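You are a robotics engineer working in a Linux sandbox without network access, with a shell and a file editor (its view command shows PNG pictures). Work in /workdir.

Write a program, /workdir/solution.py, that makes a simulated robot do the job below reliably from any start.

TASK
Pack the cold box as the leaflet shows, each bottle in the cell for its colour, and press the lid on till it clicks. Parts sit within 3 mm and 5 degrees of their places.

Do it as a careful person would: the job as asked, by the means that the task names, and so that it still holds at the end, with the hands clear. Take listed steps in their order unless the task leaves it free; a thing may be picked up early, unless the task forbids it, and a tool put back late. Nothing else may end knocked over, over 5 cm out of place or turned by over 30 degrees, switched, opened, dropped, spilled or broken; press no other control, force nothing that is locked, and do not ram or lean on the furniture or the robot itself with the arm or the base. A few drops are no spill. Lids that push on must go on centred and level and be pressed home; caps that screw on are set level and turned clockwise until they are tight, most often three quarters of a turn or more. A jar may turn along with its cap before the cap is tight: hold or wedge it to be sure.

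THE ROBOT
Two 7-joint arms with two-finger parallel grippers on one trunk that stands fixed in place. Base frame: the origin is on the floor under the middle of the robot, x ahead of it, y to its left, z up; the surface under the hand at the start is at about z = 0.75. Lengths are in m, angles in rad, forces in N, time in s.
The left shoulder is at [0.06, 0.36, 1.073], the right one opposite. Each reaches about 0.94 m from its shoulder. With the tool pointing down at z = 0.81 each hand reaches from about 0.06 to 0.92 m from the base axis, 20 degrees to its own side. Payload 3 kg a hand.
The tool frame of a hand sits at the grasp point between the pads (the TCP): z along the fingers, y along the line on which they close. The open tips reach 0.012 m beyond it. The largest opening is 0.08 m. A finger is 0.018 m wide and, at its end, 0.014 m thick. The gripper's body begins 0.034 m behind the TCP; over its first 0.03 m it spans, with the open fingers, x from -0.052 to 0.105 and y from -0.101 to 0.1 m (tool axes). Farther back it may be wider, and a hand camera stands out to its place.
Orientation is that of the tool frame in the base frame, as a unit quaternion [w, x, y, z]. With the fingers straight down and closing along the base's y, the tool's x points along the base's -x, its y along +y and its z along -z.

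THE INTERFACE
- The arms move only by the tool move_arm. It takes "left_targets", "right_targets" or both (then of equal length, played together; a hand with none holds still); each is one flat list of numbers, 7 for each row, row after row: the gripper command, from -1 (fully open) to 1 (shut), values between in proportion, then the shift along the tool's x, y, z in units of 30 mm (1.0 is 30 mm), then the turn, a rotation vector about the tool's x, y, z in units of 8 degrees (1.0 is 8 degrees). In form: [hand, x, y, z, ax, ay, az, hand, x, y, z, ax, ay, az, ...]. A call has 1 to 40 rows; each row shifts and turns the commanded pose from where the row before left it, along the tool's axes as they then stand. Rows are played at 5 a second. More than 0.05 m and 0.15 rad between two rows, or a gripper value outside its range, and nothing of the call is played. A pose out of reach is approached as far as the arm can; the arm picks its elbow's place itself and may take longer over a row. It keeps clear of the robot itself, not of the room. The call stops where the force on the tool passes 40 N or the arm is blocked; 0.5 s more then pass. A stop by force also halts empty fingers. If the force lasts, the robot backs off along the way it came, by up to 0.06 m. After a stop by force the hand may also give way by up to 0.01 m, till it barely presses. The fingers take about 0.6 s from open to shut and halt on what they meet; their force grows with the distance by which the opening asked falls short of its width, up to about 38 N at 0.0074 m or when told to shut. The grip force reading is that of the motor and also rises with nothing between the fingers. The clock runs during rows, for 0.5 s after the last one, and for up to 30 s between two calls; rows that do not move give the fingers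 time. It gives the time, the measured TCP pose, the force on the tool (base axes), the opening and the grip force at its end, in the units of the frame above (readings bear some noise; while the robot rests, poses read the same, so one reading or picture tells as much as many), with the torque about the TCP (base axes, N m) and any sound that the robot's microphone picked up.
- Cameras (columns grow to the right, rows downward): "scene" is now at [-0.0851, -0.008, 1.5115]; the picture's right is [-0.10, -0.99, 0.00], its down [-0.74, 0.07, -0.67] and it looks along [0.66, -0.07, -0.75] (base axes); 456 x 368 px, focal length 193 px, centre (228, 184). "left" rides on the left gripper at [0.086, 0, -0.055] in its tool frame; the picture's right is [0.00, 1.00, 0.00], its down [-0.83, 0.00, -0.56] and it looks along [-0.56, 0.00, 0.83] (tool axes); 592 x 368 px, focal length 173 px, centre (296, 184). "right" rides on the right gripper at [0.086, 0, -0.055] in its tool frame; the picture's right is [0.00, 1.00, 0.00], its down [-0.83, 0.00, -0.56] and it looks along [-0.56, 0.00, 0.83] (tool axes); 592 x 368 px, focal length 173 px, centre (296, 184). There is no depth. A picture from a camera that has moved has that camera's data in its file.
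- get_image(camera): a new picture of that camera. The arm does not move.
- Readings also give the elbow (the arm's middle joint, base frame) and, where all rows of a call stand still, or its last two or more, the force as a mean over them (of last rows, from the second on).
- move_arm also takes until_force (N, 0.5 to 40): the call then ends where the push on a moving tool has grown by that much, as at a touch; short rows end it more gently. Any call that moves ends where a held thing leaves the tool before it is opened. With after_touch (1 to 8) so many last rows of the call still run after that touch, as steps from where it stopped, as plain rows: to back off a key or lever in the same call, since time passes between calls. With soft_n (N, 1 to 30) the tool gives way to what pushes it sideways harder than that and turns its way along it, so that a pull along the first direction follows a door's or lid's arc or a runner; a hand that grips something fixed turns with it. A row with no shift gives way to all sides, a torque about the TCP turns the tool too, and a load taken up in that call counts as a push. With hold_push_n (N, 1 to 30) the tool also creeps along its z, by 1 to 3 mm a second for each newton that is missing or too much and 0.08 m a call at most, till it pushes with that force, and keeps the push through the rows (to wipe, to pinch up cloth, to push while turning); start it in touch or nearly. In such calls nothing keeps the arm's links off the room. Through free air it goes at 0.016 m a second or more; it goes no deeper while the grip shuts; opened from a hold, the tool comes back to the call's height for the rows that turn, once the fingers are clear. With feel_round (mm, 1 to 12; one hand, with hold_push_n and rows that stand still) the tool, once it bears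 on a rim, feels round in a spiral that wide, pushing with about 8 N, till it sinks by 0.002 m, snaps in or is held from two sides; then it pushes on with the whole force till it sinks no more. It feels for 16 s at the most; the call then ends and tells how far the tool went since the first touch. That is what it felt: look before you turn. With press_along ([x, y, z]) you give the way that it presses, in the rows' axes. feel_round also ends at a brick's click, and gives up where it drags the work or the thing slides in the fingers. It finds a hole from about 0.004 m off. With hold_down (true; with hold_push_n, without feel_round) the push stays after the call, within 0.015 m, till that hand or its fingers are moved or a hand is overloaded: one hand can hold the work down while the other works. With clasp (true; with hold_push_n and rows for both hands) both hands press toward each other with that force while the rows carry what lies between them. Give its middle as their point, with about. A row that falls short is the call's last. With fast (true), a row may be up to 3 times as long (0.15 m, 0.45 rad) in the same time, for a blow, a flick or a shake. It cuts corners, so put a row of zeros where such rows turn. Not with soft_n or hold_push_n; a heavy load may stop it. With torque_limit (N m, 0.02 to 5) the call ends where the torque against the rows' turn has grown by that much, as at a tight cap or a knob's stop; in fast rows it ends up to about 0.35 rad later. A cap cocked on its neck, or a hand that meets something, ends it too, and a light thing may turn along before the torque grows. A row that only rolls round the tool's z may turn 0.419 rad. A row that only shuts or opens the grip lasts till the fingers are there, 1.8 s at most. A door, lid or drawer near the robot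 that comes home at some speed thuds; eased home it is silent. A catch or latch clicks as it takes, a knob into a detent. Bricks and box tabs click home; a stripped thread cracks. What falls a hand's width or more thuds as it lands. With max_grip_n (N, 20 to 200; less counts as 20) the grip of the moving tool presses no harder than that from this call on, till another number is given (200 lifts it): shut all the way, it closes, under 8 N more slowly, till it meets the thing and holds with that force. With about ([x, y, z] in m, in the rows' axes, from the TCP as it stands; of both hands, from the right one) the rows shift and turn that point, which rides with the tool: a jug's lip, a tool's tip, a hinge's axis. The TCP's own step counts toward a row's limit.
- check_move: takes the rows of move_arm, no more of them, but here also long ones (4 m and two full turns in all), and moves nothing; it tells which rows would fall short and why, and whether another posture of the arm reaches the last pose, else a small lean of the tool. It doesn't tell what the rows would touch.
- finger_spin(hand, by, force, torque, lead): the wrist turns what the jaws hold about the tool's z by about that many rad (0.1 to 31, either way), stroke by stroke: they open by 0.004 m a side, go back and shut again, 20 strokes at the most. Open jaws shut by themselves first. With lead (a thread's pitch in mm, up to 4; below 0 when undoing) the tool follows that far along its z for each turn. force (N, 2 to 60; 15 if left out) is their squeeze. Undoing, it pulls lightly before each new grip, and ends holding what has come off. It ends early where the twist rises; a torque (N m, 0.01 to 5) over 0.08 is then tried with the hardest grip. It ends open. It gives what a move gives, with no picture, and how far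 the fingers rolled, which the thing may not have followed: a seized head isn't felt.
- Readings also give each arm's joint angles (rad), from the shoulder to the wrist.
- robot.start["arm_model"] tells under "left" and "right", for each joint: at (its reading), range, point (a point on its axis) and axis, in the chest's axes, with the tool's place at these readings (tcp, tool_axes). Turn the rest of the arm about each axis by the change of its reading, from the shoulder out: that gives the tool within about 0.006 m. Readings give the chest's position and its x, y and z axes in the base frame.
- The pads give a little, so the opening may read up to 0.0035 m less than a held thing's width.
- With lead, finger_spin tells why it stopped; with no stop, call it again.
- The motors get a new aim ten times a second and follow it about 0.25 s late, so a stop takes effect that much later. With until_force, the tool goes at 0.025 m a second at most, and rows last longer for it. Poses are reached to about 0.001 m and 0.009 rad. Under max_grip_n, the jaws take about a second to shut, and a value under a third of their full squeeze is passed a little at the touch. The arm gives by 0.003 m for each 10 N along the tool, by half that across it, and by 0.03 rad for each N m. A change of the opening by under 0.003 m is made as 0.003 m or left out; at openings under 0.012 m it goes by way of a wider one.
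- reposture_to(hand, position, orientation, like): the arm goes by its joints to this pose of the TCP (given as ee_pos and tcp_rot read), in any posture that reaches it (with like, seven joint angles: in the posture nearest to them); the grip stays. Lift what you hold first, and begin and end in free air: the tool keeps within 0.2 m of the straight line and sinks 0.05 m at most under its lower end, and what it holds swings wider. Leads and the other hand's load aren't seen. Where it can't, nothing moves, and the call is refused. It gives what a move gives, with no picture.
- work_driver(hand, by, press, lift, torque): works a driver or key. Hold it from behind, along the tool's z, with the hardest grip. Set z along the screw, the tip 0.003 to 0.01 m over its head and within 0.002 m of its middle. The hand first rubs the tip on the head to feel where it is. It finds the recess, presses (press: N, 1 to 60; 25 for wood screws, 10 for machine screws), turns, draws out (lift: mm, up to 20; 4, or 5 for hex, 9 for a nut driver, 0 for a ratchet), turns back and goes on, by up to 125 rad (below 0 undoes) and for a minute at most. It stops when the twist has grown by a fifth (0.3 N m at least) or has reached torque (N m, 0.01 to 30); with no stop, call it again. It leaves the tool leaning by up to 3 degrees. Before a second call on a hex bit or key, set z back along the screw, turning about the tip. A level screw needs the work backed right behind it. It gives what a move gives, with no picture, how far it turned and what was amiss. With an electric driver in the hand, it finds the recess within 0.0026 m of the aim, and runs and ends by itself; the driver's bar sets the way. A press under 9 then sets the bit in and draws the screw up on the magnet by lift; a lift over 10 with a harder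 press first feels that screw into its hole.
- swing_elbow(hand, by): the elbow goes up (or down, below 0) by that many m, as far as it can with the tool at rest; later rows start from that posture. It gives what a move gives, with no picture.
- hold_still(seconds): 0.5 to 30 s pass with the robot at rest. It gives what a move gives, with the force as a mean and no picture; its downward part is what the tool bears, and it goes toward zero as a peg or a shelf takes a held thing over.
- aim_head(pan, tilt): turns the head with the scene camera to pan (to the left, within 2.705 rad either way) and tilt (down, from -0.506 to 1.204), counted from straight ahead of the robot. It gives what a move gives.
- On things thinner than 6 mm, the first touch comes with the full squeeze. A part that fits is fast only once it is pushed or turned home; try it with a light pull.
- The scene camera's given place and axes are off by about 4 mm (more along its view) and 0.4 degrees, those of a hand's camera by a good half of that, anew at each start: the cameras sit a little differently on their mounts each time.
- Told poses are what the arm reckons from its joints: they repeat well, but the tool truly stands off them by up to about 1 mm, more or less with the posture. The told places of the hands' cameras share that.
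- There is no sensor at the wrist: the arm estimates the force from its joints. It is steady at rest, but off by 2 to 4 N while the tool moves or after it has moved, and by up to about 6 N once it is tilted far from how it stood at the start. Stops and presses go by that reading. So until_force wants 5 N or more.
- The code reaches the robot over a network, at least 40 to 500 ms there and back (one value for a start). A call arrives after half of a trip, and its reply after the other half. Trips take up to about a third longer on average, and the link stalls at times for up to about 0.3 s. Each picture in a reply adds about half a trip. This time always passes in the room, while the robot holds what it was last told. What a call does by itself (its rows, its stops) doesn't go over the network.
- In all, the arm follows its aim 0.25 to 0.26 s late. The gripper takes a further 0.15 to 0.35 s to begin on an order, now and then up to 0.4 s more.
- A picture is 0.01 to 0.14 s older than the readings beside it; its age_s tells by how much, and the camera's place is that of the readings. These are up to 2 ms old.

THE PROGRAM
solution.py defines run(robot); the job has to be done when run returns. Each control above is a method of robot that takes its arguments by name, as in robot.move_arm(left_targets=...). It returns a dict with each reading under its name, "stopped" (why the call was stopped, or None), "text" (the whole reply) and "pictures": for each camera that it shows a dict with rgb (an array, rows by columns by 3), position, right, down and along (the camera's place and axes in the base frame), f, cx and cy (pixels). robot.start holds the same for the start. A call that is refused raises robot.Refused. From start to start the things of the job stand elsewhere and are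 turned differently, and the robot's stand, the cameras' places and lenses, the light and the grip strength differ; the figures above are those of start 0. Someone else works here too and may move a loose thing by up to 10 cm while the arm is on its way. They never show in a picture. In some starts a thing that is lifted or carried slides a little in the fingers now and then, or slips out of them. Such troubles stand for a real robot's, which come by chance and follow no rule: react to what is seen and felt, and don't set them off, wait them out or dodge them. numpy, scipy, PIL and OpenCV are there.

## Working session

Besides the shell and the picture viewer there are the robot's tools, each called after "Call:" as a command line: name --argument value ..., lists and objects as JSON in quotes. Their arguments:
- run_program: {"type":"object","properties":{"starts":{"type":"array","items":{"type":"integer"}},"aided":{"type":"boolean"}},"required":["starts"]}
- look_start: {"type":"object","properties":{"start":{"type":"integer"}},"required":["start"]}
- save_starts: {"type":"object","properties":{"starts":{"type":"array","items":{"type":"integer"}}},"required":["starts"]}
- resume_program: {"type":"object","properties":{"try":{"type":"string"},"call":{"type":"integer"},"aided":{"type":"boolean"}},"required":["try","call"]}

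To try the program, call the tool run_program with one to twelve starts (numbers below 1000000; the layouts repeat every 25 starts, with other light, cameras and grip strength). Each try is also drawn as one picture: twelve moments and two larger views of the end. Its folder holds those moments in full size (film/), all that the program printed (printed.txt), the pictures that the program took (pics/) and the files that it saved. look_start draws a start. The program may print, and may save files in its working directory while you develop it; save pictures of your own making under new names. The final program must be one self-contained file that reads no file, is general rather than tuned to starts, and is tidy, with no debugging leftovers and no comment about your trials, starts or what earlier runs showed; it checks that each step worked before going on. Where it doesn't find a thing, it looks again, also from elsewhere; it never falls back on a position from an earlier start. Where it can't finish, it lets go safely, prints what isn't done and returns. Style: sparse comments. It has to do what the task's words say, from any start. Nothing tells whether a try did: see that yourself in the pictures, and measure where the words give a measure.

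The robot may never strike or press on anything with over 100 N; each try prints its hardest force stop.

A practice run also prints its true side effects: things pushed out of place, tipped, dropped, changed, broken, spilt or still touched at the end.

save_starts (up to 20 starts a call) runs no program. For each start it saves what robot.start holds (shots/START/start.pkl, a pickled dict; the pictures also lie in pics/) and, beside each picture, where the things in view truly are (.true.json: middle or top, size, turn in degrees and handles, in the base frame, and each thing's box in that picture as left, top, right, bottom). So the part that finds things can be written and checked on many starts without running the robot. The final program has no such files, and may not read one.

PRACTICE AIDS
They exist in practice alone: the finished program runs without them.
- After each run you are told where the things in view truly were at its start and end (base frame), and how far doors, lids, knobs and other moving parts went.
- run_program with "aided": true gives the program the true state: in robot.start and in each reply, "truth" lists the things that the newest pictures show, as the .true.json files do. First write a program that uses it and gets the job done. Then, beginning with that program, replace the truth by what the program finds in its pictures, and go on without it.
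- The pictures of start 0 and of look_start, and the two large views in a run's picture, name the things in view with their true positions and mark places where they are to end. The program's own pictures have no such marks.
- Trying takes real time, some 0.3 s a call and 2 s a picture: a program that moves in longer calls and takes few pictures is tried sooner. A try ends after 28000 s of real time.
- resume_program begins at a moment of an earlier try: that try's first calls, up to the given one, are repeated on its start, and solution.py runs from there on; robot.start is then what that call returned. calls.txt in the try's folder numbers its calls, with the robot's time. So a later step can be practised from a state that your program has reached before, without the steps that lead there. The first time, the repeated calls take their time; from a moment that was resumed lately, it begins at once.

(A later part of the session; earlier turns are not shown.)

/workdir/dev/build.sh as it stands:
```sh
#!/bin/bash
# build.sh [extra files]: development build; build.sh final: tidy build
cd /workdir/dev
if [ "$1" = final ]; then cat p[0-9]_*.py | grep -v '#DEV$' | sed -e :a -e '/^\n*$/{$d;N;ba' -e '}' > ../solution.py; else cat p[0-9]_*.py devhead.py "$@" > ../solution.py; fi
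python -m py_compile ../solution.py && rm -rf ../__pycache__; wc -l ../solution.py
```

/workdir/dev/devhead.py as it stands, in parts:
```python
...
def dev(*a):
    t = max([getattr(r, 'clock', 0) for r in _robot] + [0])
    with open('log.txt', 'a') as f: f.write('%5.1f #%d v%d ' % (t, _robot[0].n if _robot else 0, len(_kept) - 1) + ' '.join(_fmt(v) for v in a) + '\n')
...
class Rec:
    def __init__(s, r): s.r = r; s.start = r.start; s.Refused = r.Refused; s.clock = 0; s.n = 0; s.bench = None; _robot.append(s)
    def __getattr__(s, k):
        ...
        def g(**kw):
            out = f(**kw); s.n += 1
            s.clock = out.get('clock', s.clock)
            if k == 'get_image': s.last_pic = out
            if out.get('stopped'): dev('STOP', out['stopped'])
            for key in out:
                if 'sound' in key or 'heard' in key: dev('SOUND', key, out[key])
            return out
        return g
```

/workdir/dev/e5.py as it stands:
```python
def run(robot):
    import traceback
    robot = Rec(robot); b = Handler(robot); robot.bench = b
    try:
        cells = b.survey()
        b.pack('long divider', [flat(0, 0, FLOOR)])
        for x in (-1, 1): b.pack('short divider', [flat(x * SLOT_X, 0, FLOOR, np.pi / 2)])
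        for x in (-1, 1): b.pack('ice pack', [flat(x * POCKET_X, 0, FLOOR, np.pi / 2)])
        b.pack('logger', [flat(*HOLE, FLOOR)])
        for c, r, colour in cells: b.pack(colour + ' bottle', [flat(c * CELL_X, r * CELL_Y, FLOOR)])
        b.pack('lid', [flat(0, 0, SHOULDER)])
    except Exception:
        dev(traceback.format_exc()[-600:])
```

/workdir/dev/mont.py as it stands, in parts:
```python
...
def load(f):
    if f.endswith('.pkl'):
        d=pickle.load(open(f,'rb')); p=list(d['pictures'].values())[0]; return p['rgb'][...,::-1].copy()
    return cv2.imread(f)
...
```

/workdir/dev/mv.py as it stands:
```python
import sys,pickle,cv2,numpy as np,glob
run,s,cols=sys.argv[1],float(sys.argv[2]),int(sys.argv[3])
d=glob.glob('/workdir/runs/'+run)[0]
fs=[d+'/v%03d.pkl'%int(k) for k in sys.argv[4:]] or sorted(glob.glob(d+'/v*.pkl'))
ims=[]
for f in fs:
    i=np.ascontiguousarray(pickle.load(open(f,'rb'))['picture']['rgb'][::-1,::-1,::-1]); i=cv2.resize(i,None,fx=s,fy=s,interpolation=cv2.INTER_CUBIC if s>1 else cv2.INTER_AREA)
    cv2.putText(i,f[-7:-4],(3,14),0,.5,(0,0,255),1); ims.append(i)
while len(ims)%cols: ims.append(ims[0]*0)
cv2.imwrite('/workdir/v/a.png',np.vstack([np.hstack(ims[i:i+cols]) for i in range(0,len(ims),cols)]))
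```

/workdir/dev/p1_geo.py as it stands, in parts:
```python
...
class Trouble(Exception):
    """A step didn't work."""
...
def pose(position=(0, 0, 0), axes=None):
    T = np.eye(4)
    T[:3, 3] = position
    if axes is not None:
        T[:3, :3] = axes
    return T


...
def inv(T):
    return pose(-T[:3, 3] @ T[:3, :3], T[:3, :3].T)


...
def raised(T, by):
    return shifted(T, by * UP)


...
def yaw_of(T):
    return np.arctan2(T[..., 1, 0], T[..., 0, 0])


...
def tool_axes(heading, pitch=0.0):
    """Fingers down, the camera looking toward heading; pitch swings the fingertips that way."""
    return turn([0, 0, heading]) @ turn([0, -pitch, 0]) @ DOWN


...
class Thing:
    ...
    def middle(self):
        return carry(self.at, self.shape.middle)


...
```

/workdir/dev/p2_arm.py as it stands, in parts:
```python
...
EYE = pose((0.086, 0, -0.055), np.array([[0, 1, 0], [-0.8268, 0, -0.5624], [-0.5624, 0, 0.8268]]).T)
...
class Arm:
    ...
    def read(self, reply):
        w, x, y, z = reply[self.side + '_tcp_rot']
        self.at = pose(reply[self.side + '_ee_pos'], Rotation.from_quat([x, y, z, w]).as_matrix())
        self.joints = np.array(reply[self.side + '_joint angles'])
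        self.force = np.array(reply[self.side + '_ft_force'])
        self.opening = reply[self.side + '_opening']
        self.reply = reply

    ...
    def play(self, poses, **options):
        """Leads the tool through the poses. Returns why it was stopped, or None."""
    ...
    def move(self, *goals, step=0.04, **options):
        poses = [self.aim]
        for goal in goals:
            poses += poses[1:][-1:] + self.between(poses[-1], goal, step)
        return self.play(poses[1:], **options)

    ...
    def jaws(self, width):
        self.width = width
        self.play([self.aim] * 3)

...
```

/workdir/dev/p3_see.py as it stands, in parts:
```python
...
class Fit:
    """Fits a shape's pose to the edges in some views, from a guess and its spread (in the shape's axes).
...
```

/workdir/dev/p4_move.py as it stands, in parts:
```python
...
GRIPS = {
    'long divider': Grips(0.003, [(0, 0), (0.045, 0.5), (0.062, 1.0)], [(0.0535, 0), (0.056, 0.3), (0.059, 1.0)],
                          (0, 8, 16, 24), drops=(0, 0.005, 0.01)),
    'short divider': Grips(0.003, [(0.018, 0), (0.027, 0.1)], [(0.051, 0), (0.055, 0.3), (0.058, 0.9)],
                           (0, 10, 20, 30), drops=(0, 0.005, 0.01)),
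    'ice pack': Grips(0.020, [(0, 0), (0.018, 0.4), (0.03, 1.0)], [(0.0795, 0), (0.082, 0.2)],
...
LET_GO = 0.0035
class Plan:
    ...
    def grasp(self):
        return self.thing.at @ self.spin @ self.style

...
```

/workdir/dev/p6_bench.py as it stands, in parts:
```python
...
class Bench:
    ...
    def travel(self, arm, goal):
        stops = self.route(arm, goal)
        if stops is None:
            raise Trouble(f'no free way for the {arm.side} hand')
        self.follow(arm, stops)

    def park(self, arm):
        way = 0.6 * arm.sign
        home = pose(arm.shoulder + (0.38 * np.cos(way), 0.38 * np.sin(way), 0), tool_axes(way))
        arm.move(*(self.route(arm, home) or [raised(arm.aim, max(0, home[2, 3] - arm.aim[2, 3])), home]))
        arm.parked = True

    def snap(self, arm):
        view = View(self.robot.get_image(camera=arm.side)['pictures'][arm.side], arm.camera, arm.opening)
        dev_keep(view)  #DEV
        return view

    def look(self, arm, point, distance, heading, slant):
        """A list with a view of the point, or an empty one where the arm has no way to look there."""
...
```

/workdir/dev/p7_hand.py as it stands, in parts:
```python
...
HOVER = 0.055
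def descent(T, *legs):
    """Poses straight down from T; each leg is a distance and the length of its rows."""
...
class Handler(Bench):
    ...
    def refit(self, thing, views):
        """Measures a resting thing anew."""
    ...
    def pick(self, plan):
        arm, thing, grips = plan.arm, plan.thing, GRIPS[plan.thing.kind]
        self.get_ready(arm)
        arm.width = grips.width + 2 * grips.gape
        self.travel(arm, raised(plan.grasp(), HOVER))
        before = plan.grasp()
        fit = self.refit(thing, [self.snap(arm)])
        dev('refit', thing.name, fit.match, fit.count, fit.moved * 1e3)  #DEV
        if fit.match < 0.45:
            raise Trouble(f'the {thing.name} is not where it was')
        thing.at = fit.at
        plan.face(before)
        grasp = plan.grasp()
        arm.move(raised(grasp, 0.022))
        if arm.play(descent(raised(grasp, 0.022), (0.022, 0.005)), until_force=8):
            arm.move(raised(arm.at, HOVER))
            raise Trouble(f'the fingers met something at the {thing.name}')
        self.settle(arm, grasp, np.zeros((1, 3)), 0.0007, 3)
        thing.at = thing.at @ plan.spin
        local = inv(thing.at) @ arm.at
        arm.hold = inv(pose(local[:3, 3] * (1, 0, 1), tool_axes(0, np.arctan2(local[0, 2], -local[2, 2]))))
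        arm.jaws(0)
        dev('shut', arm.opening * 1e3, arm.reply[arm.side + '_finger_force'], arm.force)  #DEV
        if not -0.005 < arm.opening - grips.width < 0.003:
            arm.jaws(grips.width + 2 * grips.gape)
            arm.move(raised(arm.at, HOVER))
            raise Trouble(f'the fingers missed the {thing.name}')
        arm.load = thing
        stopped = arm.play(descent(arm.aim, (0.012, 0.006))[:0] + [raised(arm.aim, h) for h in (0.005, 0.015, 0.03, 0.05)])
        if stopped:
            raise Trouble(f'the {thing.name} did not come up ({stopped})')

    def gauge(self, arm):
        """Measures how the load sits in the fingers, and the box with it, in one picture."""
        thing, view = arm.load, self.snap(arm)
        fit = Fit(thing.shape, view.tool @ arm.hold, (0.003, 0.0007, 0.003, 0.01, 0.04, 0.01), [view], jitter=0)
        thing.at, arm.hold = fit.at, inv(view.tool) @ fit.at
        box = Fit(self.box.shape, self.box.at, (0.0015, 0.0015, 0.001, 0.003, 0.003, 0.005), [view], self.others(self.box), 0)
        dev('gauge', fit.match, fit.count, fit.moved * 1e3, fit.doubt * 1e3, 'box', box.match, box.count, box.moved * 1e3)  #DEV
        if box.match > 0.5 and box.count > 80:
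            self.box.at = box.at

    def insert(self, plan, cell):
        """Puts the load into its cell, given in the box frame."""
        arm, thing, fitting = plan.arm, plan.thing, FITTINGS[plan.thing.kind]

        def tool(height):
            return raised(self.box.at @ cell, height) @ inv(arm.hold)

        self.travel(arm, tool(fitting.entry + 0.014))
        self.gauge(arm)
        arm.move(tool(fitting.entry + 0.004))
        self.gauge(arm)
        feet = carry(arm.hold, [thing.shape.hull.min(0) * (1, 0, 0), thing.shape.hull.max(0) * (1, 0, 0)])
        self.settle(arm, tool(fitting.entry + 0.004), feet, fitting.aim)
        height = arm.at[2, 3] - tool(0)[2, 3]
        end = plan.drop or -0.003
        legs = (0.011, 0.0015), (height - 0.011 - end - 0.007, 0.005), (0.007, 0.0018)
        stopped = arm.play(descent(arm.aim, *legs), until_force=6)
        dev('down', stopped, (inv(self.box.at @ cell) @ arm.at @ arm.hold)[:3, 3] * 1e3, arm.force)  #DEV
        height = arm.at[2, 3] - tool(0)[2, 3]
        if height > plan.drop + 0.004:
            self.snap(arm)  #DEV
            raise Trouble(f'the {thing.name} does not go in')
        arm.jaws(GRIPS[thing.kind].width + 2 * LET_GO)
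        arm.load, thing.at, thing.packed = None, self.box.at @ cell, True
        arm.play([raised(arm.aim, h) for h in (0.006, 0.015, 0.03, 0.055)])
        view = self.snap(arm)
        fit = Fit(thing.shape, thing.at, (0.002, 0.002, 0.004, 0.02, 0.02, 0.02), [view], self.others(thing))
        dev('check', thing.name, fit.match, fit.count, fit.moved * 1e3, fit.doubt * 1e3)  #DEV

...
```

View /workdir/v/a.png

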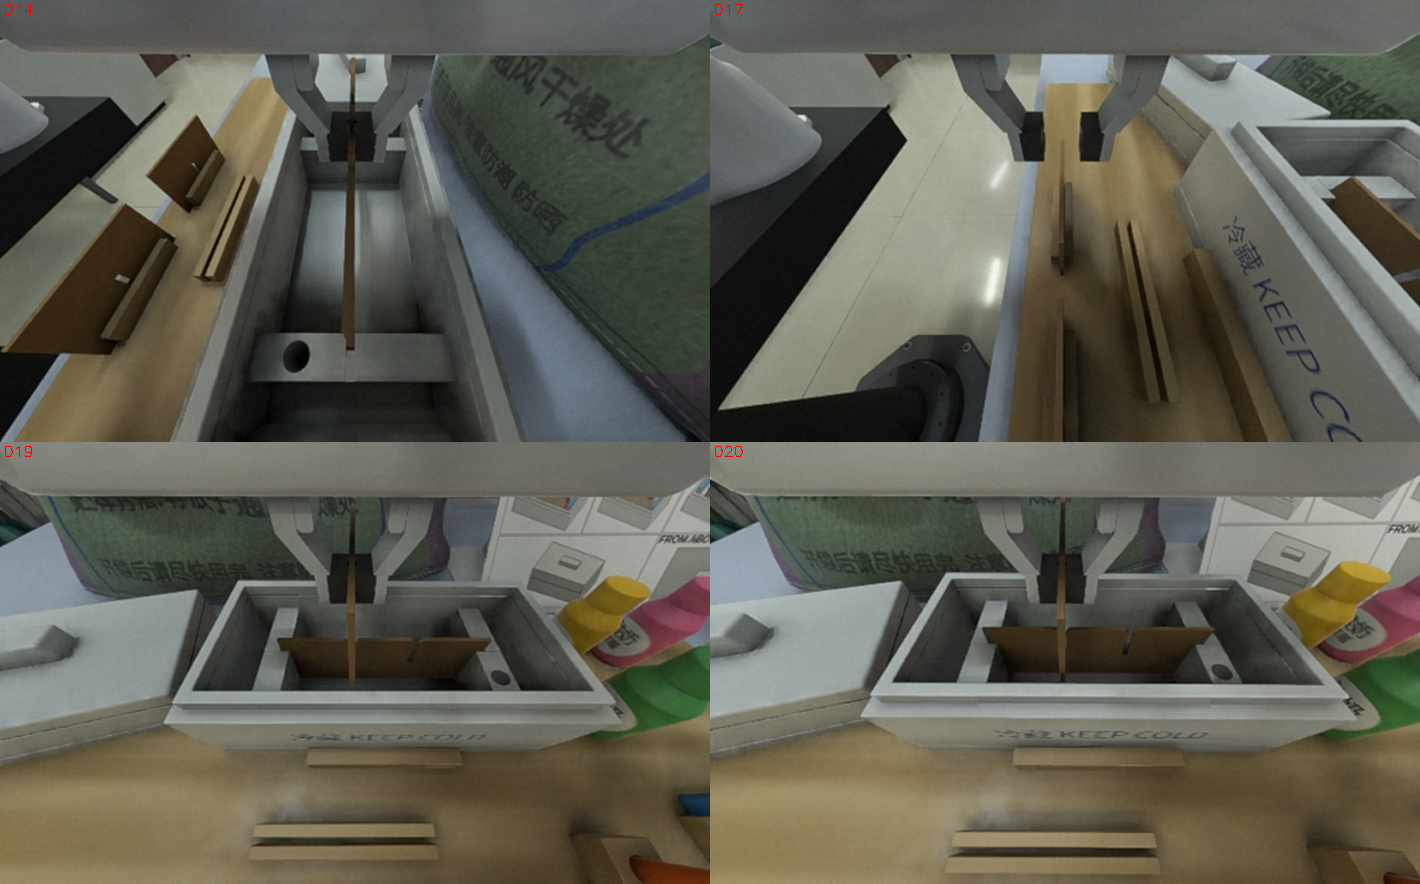

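```bash
cd /workdir/dev; python - <<'E'
s=open('p7_hand.py').read()
s=s.replace("""        arm.width = grips.width + 2 * grips.gape
        self.travel(arm, raised(plan.grasp(), HOVER))
        before = plan.grasp()
        fit = self.refit(thing, [self.snap(arm)])
""","""        arm.width = grips.width + 2 * grips.gape
        views = []
        if 'divider' in thing.kind:
            views = self.look(arm, thing.middle(), 0.17, yaw_of(self.board.at) + np.pi / 2, 0.7)
        self.travel(arm, raised(plan.grasp(), HOVER))
        before = plan.grasp()
        fit = self.refit(thing, views + [self.snap(arm)])
""")
s=s.replace("""        arm.jaws(0)
        dev('shut'""","""        plan.hold = arm.hold
        arm.jaws(0)
        dev('shut'""")
s=s.replace("arm.play(descent(arm.aim, (0.012, 0.006))[:0] + [raised","arm.play([raised")
s=s.replace("""    def gauge(self, arm):""","""    def gauge(self, plan):""")
s=s.replace("""        thing, view = arm.load, self.snap(arm)
        fit = Fit(thing.shape, view.tool @ arm.hold, (0.003, 0.0007, 0.003, 0.01, 0.04, 0.01), [view], jitter=0)
""","""        arm, thing = plan.arm, plan.thing
        view = self.snap(arm)
        fit = Fit(thing.shape, view.tool @ plan.hold, (0.0005, 0.0007, 0.0005, 0.005, 0.004, 0.005), [view], jitter=0)
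        wide = Fit(thing.shape, view.tool @ plan.hold, (0.005, 0.0007, 0.005, 0.005, 0.08, 0.005), [view], jitter=0)
        dev('wide', wide.merit - fit.merit, wide.moved * 1e3, wide.doubt * 1e3)  #DEV
""")
s=s.replace("self.gauge(arm)","self.gauge(plan)")
s=s.replace("fit.moved * 1e3, fit.doubt * 1e3, 'box'","fit.moved * 1e3, 'box'")
a=s.index("        height = arm.at[2, 3] - tool(0)[2, 3]\n        end"); b=s.index("        arm.jaws(GRIPS[thing.kind].width + 2 * LET_GO)")
s=s[:a]+'''
        def height():
            return arm.at[2, 3] - tool(0)[2, 3]

        def lower(force):
            way = height() - (plan.drop or -0.003)
            first = min(way, 0.018)
            last = min(way - first, 0.007)
            arm.play(descent(arm.aim, (first, 0.0015), (way - first - last, 0.005), (last, 0.0018)), until_force=force)
            dev('down', force, (inv(self.box.at @ cell) @ arm.at @ arm.hold)[:3, 3] * 1e3, arm.force)  #DEV
            return height() < plan.drop + 0.003

        if not (lower(7) or lower(14) or lower(14)):
            self.snap(arm)  #DEV
            arm.play([arm.aim] * 5, hold_push_n=10, feel_round=4, press_along=[float(v) for v in -arm.aim[2, :3]])
            dev('felt', arm.reply['text'][:400], height() * 1e3)  #DEV
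            if height() > plan.drop + 0.003 and not lower(14):
                raise Trouble(f'the {thing.name} does not go in')
        if thing.kind == 'lid':  #DEV
            arm.play(descent(arm.aim, (0.014, 0.001)), until_force=35); dev('press', height() * 1e3, arm.force, arm.reply['text'][-300:])  #DEV
'''+s[b:]
open('p7_hand.py','w').write(s)
s=open('devhead.py').read()
s=s.replace("if out.get('stopped'): dev('STOP', out['stopped'])","if out.get('stopped') and 'as much as was asked' not in out['stopped']: dev('STOP', out['stopped'][:200])")
s=s.replace("""            for key in out:
                if 'sound' in key or 'heard' in key: dev('SOUND', key, out[key])
""","""            for key in out:
                if key not in s.start and key not in s.keys: s.keys.add(key); dev('KEY', key, str(out[key])[:200])
                if 'sound' in key or 'heard' in key: dev('SOUND', key, out[key])
""").replace("s.bench = None;","s.bench = None; s.keys = set();")
open('devhead.py','w').write(s)
s=open('e5.py').read()
s=s.replace("    try:\n","""    ins = b.insert
    def insert(plan, cell):
        if plan.thing.kind == 'short divider' and not hasattr(b, 'shown') and abs(b.box.at[0, 3] - 0.645) < 0.01:
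            b.shown = 1; a = plan.arm; o = [x for x in b.arms if x is not a][0]
            b.travel(a, pose((0.5, 0.0, 0.98), tool_axes(0))); m = (a.at @ a.hold @ pose((0, 0, 0.02)))[:3, 3]
            R = tool_axes(-o.sign * 1.57, 0.5); o.move(pose(m + (0, o.sign * 0.17, 0.07) - R @ EYE[:3, 3] + (0, o.sign * 0.06, 0.03), R)); b.snap(o); dev('other view'); b.park(o)
        ins(plan, cell)
    b.insert = insert
    try:
""")
open('e5.py','w').write(s)
E
./build.sh e5.py
```

```text
1517 ../solution.py
```

Call:
run_program --starts '[10,11,12]' --aided true

```text
start 10: the program ran to its end; ended at 178 s after 90 calls; force stops 0; side effects: cold cross1 is still touched; picture: runs/009_start10/film.png
truly, at the start (base frame, m): long divider middle [0.521, 0.18, 0.787], turned -90.0 degrees; short divider middle [0.465, 0.245, 0.787], turned -90.0 degrees; short divider middle [0.465, 0.115, 0.787], turned -90.0 degrees; ice pack middle [0.498, -0.085, 0.802], turned -90.0 degrees; ice pack middle [0.498, -0.165, 0.802], turned -90.0 degrees; pink yoghurt bottle middle [0.686, -0.125, 0.805], turned -90.0 degrees; yellow yoghurt bottle middle [0.455, -0.319, 0.771], turned -179.0 degrees; green yoghurt bottle middle [0.608, -0.05, 0.805], turned -90.0 degrees; yellow yoghurt bottle middle [0.686, -0.05, 0.805], turned -90.0 degrees; green yoghurt bottle middle [0.701, -0.33, 0.796], turned 42.0 degrees; pink yoghurt bottle middle [0.661, -0.209, 0.805], turned -179.0 degrees; temperature logger middle [0.508, 0.005, 0.803], turned -90.0 degrees; cold box lid middle [0.639, 0.458, 0.795], turned 104.0 degrees; cold box middle [0.645, 0.15, 0.801], turned -90.0 degrees; packing board middle [0.583, 0.15, 0.767], turned -90.0 degrees; cold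 box leaflet middle [0.861, -0.201, 0.883], turned -89.0 degrees
truly, at the end (base frame, m): long divider middle [0.646, 0.148, 0.803], turned -90.0 degrees; short divider middle [0.646, 0.174, 0.803], turned -180.0 degrees; short divider middle [0.652, 0.122, 0.844], turned 176.0 degrees; ice pack middle [0.498, -0.085, 0.802], turned -90.0 degrees; ice pack middle [0.498, -0.165, 0.802], turned -90.0 degrees; pink yoghurt bottle middle [0.686, -0.125, 0.805], turned -90.0 degrees; yellow yoghurt bottle middle [0.455, -0.319, 0.771], turned -179.0 degrees; green yoghurt bottle middle [0.608, -0.05, 0.805], turned -90.0 degrees; yellow yoghurt bottle middle [0.686, -0.05, 0.805], turned -90.0 degrees; green yoghurt bottle middle [0.701, -0.33, 0.796], turned 42.0 degrees; pink yoghurt bottle middle [0.661, -0.209, 0.805], turned -179.0 degrees; temperature logger middle [0.508, 0.005, 0.803], turned -90.0 degrees; cold box lid middle [0.639, 0.458, 0.795], turned 104.0 degrees; cold box middle [0.646, 0.149, 0.801], turned -90.0 degrees; packing board middle [0.583, 0.15, 0.767], turned -90.0 degrees; cold box leaflet middle [0.861, -0.201, 0.883], turned -89.0 degrees

start 11: the program ran to its end; ended at 102 s after 47 calls; force stops 0; side effects: cold long is still touched; picture: runs/009_start11/film.png
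truly, at the start (base frame, m): long divider middle [0.708, 0.112, 0.787], turned -135.0 degrees; short divider middle [0.714, 0.198, 0.787], turned -135.0 degrees; short divider middle [0.622, 0.106, 0.787], turned -135.0 degrees; ice pack middle [0.504, -0.059, 0.802], turned -135.0 degrees; ice pack middle [0.448, -0.115, 0.802], turned -135.0 degrees; pink yoghurt bottle middle [0.605, -0.247, 0.805], turned -172.0 degrees; yellow yoghurt bottle middle [0.366, -0.137, 0.805], turned -17.0 degrees; green yoghurt bottle middle [0.6, -0.126, 0.805], turned -33.0 degrees; yellow yoghurt bottle middle [0.662, -0.167, 0.805], turned -135.0 degrees; green yoghurt bottle middle [0.532, -0.353, 0.796], turned -70.0 degrees; pink yoghurt bottle middle [0.566, -0.18, 0.805], turned 130.0 degrees; temperature logger middle [0.575, -0.002, 0.803], turned -135.0 degrees; cold box lid middle [0.955, 0.274, 0.795], turned 66.0 degrees; cold box leaflet middle [0.694, -0.408, 0.883], turned -135.0 degrees; cold box middle [0.774, 0.004, 0.801], turned -135.0 degrees; packing board middle [0.73, 0.047, 0.767], turned -135.0 degrees
truly, at the end (base frame, m): long divider middle [0.783, 0.009, 0.825], turned -133.0 degrees; short divider middle [0.714, 0.198, 0.787], turned -135.0 degrees; short divider middle [0.622, 0.106, 0.787], turned -135.0 degrees; ice pack middle [0.504, -0.059, 0.802], turned -135.0 degrees; ice pack middle [0.448, -0.115, 0.802], turned -135.0 degrees; pink yoghurt bottle middle [0.605, -0.247, 0.805], turned -172.0 degrees; yellow yoghurt bottle middle [0.366, -0.137, 0.805], turned -17.0 degrees; green yoghurt bottle middle [0.6, -0.126, 0.805], turned -33.0 degrees; yellow yoghurt bottle middle [0.662, -0.167, 0.805], turned -135.0 degrees; green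 yoghurt bottle middle [0.532, -0.353, 0.796], turned -70.0 degrees; pink yoghurt bottle middle [0.566, -0.18, 0.805], turned 130.0 degrees; cold box lid middle [0.955, 0.274, 0.795], turned 66.0 degrees; cold box middle [0.775, 0.004, 0.801], turned -135.0 degrees; packing board middle [0.73, 0.047, 0.767], turned -135.0 degrees; woven sack middle [1.058, -0.132, 1.122]; cold box leaflet middle [0.694, -0.408, 0.883], turned -135.0 degrees

start 12: the program ran to its end; ended at 459 s after 233 calls; force stops 0; side effects: none; picture: runs/009_start12/film.png
truly, at the start (base frame, m): long divider middle [0.672, 0.218, 0.787], turned -135.0 degrees; short divider middle [0.679, 0.304, 0.787], turned -135.0 degrees; short divider middle [0.587, 0.212, 0.787], turned -135.0 degrees; ice pack middle [0.469, 0.047, 0.802], turned -135.0 degrees; ice pack middle [0.412, -0.009, 0.802], turned -135.0 degrees; pink yoghurt bottle middle [0.601, -0.139, 0.805], turned 2.0 degrees; yellow yoghurt bottle middle [0.435, -0.117, 0.805], turned -62.0 degrees; green yoghurt bottle middle [0.525, -0.055, 0.805], turned -27.0 degrees; yellow yoghurt bottle middle [0.642, -0.062, 0.805], turned 12.0 degrees; green yoghurt bottle middle [0.515, -0.186, 0.805], turned -103.0 degrees; pink yoghurt bottle middle [0.353, -0.029, 0.805], turned 143.0 degrees; temperature logger middle [0.54, 0.104, 0.803], turned -135.0 degrees; cold box lid middle [0.909, 0.378, 0.795], turned -33.0 degrees; cold box leaflet middle [0.656, -0.3, 0.883], turned -135.0 degrees; packing board middle [0.695, 0.153, 0.767], turned -135.0 degrees; cold box middle [0.739, 0.11, 0.801], turned -135.0 degrees
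truly, at the end (base frame, m): ice pack middle [0.815, 0.185, 0.818], turned -135.0 degrees; ice pack middle [0.664, 0.034, 0.818], turned -134.0 degrees; pink yoghurt bottle middle [0.795, 0.126, 0.821], turned 32.0 degrees; yellow yoghurt bottle middle [0.76, 0.163, 0.821], turned -31.0 degrees; green yoghurt bottle middle [0.723, 0.054, 0.821], turned 19.0 degrees; yellow yoghurt bottle middle [0.761, 0.09, 0.821], turned 43.0 degrees; green yoghurt bottle middle [0.724, 0.127, 0.821], turned -57.0 degrees; pink yoghurt bottle middle [0.688, 0.091, 0.821], turned -156.0 degrees; cold box lid middle [0.909, 0.377, 0.795], turned -33.0 degrees; cold box middle [0.74, 0.109, 0.801], turned -135.0 degrees; packing board middle [0.695, 0.153, 0.767], turned -135.0 degrees
```

```bash
cd /workdir; sed -n '/PLAN/,$p' runs/009_start10/log.txt | cut -c1-250
```

```text
 51.0 #28 v12 PLAN long divider right [0.0 0.0 53.5] 0 0 0.261
 64.1 #33 v14 refit long divider 0.87 370 [0.1 -0.0 -0.0 4.9 1.4 0.7]
 68.1 #35 v14 settle 0 [0.1 0.7 0.4]
 69.9 #36 v14 KEY left_mean force [-1.55, 1.68, 1.73]
 69.9 #36 v14 KEY right_mean force [0.11, -0.09, 0.63]
 69.9 #36 v14 shut 2.7 22.1 [0.1 -0.1 0.6]
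 74.2 #39 v15 wide 2.15 [-0.8 0.3 1.4 -3.0 12.2 0.8] [0.1 0.1 1.1 1.2 6.4 0.9]
 74.2 #39 v15 gauge 0.93 174 [-0.7 0.3 0.2 -3.4 2.9 1.1] box 0.833 492 [1.0 0.2 -0.4 3.4 -0.8 -1.7]
 75.6 #41 v16 wide 11 [-1.1 0.3 0.2 -3.2 25.6 0.9] [0.1 0.1 1.1 1.3 7.1 0.9]
 75.6 #41 v16 gauge 0.872 174 [-0.6 0.3 0.2 -2.9 2.5 0.3] box 0.782 488 [-0.1 -0.4 0.1 0.0 1.1 1.3]
 81.0 #46 v16 settle 5 [0.4 -0.3 0.1 0.4 -0.1 -0.6]
 86.4 #47 v16 KEY stopped in row 22 (right hand) the force on the tool changed by as much as was asked; the commanded pose now lies on the row's line, as far along as the tool got
 86.4 #47 v16 down 7 [0.6 0.2 0.5] [0.0 1.0 2.6]
 89.8 #50 v17 check long divider 0.949 164 [-0.3 0.1 1.1 6.8 5.8 -0.7] [0.6 0.3 1.4 2.7 14.6 1.1]
 89.8 #50 v17 PLAN short divider right [-18.0 0.0 51.0] 0 0 0.0527
 97.7 #54 v19 refit short divider 0.832 232 [0.1 -0.3 0.1 3.6 0.5 0.9]
101.0 #56 v19 settle 0 [-0.0 -0.3 0.4]
102.7 #57 v19 shut 2.7 22.2 [1.0 0.4 0.7]
113.8 #61 v20 other view
121.3 #64 v21 wide 0.477 [-2.3 0.3 -1.2 -0.7 49.7 -0.2] [1.4 0.1 2.9 2.2 64.0 2.0]
121.3 #64 v21 gauge 0.921 70 [0.1 0.3 0.1 -0.5 0.1 -0.5] box 0.981 623 [-0.1 0.5 0.4 -1.0 0.1 -1.6]
122.8 #66 v22 wide 0.479 [-3.5 0.2 0.7 -1.5 16.7 -0.4] [1.3 0.1 2.6 2.1 49.7 1.9]
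122.8 #66 v22 gauge 0.919 71 [-0.1 0.3 0.1 -1.8 0.1 -1.3] box 0.975 608 [-0.1 0.2 -0.0 0.4 -1.2 0.2]
124.4 #67 v22 settle 1 [0.1 -0.1 -0.2 -0.5 -0.1 -0.1]
130.5 #68 v22 down 7 [0.1 0.9 -0.7] [0.2 -0.9 5.8]
133.9 #71 v23 check short divider 0.856 57 [0.0 0.6 2.4 7.0 2.0 -7.9] [2.0 0.4 3.3 7.6 19.9 3.2]
133.9 #71 v23 PLAN short divider right [-18.0 0.0 51.0] 0 0 0.0308
140.2 #75 v25 refit short divider 0.852 230 [0.0 -0.0 0.1 0.5 1.8 -1.7]
143.4 #77 v25 settle 0 [0.3 0.1 0.5]
145.1 #78 v25 shut 2.7 22 [0.5 0.5 1.2]
150.7 #81 v26 wide -1.34 [-0.9 0.2 3.1 -0.3 36.7 -1.9] [1.5 0.1 2.8 2.4 64.6 2.3]
150.7 #81 v26 gauge 0.9 71 [0.1 0.2 0.1 -0.2 0.1 -2.0] box 0.981 619 [-0.1 0.6 -0.2 0.7 -0.5 -1.6]
152.1 #83 v27 wide -1.64 [-2.0 0.2 5.1 -0.8 34.2 -2.1] [1.5 0.1 2.8 2.5 65.5 2.4]
152.1 #83 v27 gauge 0.908 71 [-0.1 0.2 0.1 -0.9 0.1 -2.8] box 0.982 607 [-0.2 -0.1 -0.0 0.3 0.5 0.7]
153.6 #84 v27 settle 1 [0.3 0.5 0.6 -0.2 0.5 0.7]
157.3 #85 v27 KEY stopped in row 14 (right hand) the force on the tool changed by as much as was asked; the commanded pose now lies on the row's line, as far along as the tool got
157.3 #85 v27 down 7 [0.4 -0.0 53.9] [-0.7 -1.1 2.7]
161.9 #86 v27 KEY stopped in row 19 (right hand) the force on the tool changed by as much as was asked; the commanded pose now lies on the row's line, as far along as the tool got
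161.9 #86 v27 down 14 [0.1 1.8 21.1] [-1.9 -1.4 4.5]
164.3 #87 v27 KEY stopped in row 8 (right hand) the force on the tool changed by as much as was asked; the commanded pose now lies on the row's line, as far along as the tool got
164.3 #87 v27 down 14 [0.6 2.0 20.5] [-0.9 -0.9 3.9]
174.8 #89 v28 STOP stopped in row 5 (right hand): it sank and bears again, or is held from two sides; the commanded pose is now the measured one
174.8 #89 v28 KEY the right tool went since the first touch [-0.0034, -0.0044, 0.0085]
174.8 #89 v28 KEY stopped in row 5 (right hand) it sank and bears again, or is held from two sides; the commanded pose is now the measured one
174.8 #89 v28 felt clock: 174.8
left_ee_pos: [0.3731, 0.5742, 1.0719]
left_tcp_rot: [0.0, -0.295, 0.956, 0.0]
left_ft_force: [0.3, 0.2, 1.6]
left_mean force: [-1.49, 0.74, 1.29]
left_torque: [0.17, 0.29, -0.09]
left_opening: 0.0802
left_finger_force: 0.1
left_joint angles: [-0.14, -0.572, -0.424, 2.578, -0.251, 1.108, 0.211]
left_elbow: [-0.051, 0.3789, 1.3789]
right_ee_pos: [0.6249, 0.123, 0.8541]
right_tcp_rot: [0 28.8
177.9 #90 v28 KEY stopped in row 12 (right hand) the force on the tool changed by as much as was asked; the commanded pose now lies on the row's line, as far along as the tool got
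177.9 #90 v28 down 14 [0.4 -1.7 24.5] [-0.6 0.2 2.7]
177.9 #90 v28 Traceback (most recent call last):
  File "solution.py", line 1511, in run
    for x in (-1, 1): b.pack('short divider', [flat(x * SLOT_X, 0, FLOOR, np.pi / 2)])
                      ~~~~~~^^^^^^^^^^^^^^^^^^^^^^^^^^^^^^^^^^^^^^^^^^^^^^^^^^^^^^^^^^
  File "solution.py", line 1461, in pack
    self.insert(plan, cell)
    ~~~~~~~~~~~^^^^^^^^^^^^
  File "solution.py", line 1506, in insert
    ins(plan, cell)
    ~~~^^^^^^^^^^^^
  File "solution.py", line 1441, in insert
    raise Trouble(f'the {thing.name} does not go in')
<run_path>.Trouble: the short divider does not go in
```

```bash
cd /workdir; sed -i "s/if key not in s.start and key not in s.keys:/if key not in s.start and key not in s.keys and 'stopped in' not in key and 'mean force' not in key:/" dev/devhead.py; sed -i "s/dev('felt', arm.reply\['text'\]\[:400\], /dev('felt', /" dev/p7_hand.py;  sed -n '/PLAN/,$p' runs/009_start11/log.txt | grep -E 'refit|wide|gauge|settle|down|STOP|went' | cut -c1-150; echo; sed -n '/PLAN/,$p' runs/009_start12/log.txt | grep -E 'PLAN|down|check|Trouble|STOP' | cut -c7-120;  python - <<'E'
import pickle,cv2,numpy as np
L=lambda r,k:pickle.load(open(f'/workdir/runs/{r}/v{k:03d}.pkl','rb'))['picture']['rgb'][::-1,::-1,::-1]
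a=[L('009_start10',20)[60:260,170:430],L('009_start10',28)[60:260,170:430],L('009_start11',17)[120:320,170:430]]
cv2.imwrite('/workdir/v/a.png',cv2.resize(np.hstack(a),None,fx=2,fy=2,interpolation=cv2.INTER_CUBIC))
E
```

```text
 62.9 #33 v14 refit long divider 0.929 380 [-0.6 0.4 0.7 6.2 -1.6 0.2]
 65.8 #35 v14 settle 0 [-0.5 0.2 0.4]
 71.5 #39 v15 wide 2.09 [-3.1 0.6 -5.1 13.4 58.6 5.8] [0.3 0.1 1.1 1.7 12.3 1.3]
 71.5 #39 v15 gauge 0.858 114 [-1.3 0.2 -0.4 1.4 -2.9 5.6] box 0.807 551 [-0.5 -0.5 0.0 3.3 -0.3 5.0]
 72.6 #41 v16 wide 16.8 [-3.2 0.1 -5.6 -2.0 69.0 5.8] [0.3 0.1 1.1 1.8 13.9 1.3]
 72.6 #41 v16 gauge 0.767 110 [-1.4 0.2 -0.4 -1.2 -0.8 6.1] box 0.917 551 [0.3 -0.0 -0.3 2.1 -0.5 0.1]
 72.6 #41 v16 settle 0 [-0.0 0.2 -0.1 -0.0 0.1 -0.3]
 75.7 #42 v16 down 7 [1.5 -0.6 38.0] [-1.0 -2.1 2.1]
 80.0 #43 v16 down 14 [2.3 -1.2 15.3] [-2.5 -2.3 2.4]
 82.8 #44 v16 down 14 [2.4 -1.1 12.3] [-0.9 -2.3 4.0]
 99.9 #46 v17 KEY the right tool went since the first touch [0.0012, -0.0001, 0.0081]
102.0 #47 v17 down 14 [3.5 -2.8 20.4] [1.0 -0.6 2.6]

#28 v12 PLAN long divider left [0.0 0.0 53.5] 0 0 0.296
#48 v16 down 7 [0.9 0.0 40.2] [-1.0 0.9 3.4]
#49 v16 down 14 [-2.1 -0.4 21.8] [-3.2 -1.6 7.2]
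#50 v16 down 14 [0.7 -0.5 -1.8] [2.6 1.7 9.8]
#53 v17 check long divider 0.948 184 [0.0 0.2 1.6 -6.1 -4.6 6.0] [0.5 0.3 2.6 2.2 17.9 1.2]
#53 v17 PLAN short divider left [18.0 0.0 51.0] 0 0 0.028
#67 v21 down 7 [0.2 0.3 -0.4] [-0.8 -0.7 6.5]
#70 v22 check short divider 0.92 113 [-1.4 0.0 2.6 1.8 4.4 -8.0] [1.7 0.3 1.6 2.7 19.3 1.6]
#70 v22 PLAN short divider left [18.0 0.0 51.0] 0 0 0.0381
#83 v26 down 7 [0.1 0.4 0.2] [-2.1 -0.2 2.7]
#86 v27 check short divider 0.941 97 [0.0 -0.5 2.2 -0.9 1.0 -2.1] [2.0 0.3 2.7 2.8 19.7 1.8]
#86 v27 PLAN ice pack left [0.0 0.0 79.5] 0 0.006 0.485
#98 v30 down 7 [0.7 0.2 6.3] [-1.1 0.4 2.3]
#101 v31 check ice pack 0.894 77 [0.6 -0.2 -0.9 9.3 -1.6 3.3] [0.6 0.5 0.6 9.6 13.2 2.6]
#101 v31 PLAN ice pack left [0.0 0.0 79.5] 0 0.006 0.477
#117 v34 down 7 [0.2 -0.4 6.5] [0.4 -0.7 0.8]
#120 v35 check ice pack 0.8 68 [0.9 -0.7 -5.2 -1.6 13.4 6.9] [0.9 0.6 1.0 13.6 16.8 2.7]
#120 v35 PLAN logger right [3.0 0.0 85.0] 0 0 0.401
#133 v38 down 7 [0.9 0.8 -1.0] [-0.3 -1.1 5.2]
#136 v39 check logger 0.718 23 [-0.5 0.6 2.3 -0.0 2.2 0.0] [1.3 0.7 1.4 15.8 17.4 20.0]
#136 v39 PLAN pink bottle left [0.0 0.0 86.5] 0 0 0.000153
#149 v42 down 7 [0.0 -0.3 0.8] [0.8 0.4 3.4]
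#152 v43 check pink bottle 0.704 90 [1.0 -0.4 1.7 10.3 -13.7 0.0] [0.5 0.3 0.6 4.8 8.7 20.0]
#152 v43 PLAN yellow bottle left [0.0 0.0 86.5] 0 0 0.00459
#164 v46 down 7 [0.4 -0.8 1.4] [0.1 0.7 2.9]
#167 v47 check yellow bottle 0.758 87 [1.9 -0.7 1.9 11.7 -12.7 0.0] [0.5 0.3 0.6 4.7 8.8 20.0]
#167 v47 PLAN green bottle left [0.0 0.0 86.5] 0 0 0.00592
#178 v50 down 7 [-0.5 0.2 0.9] [-2.5 0.1 3.7]
#181 v51 check green bottle 0.786 94 [1.2 0.5 0.2 11.0 -4.0 0.0] [0.5 0.3 0.6 4.4 9.2 20.0]
#181 v51 PLAN yellow bottle left [0.0 0.0 86.5] 0 0 0.000439
#193 v54 down 7 [0.3 0.4 1.1] [-0.3 0.2 2.4]
#196 v55 check yellow bottle 0.761 90 [1.9 -0.8 2.7 -11.3 -10.9 -0.0] [0.5 0.4 0.6 5.0 8.4 20.0]
#196 v55 PLAN green bottle left [0.0 0.0 86.5] 0 0 0.00376
#207 v58 down 7 [0.1 -0.0 1.5] [0.9 1.4 2.9]
#210 v59 check green bottle 0.673 85 [1.5 -0.4 2.2 -6.8 -10.1 -0.0] [0.6 0.4 0.6 6.3 9.6 20.0]
#210 v59 PLAN pink bottle left [0.0 0.0 86.5] 0 0 0.0213
#221 v62 down 7 [1.7 0.4 1.3] [-0.6 0.1 3.6]
#224 v63 check pink bottle 0.738 73 [1.3 -0.2 2.3 1.5 -12.4 0.0] [0.6 0.4 0.6 7.0 9.5 20.0]
#224 v63 PLAN lid left [-15.0 0.0 68.0] 20 0 1.32
ise Trouble(f'the fingers missed the {thing.name}')
ath>.Trouble: the fingers missed the lid
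```

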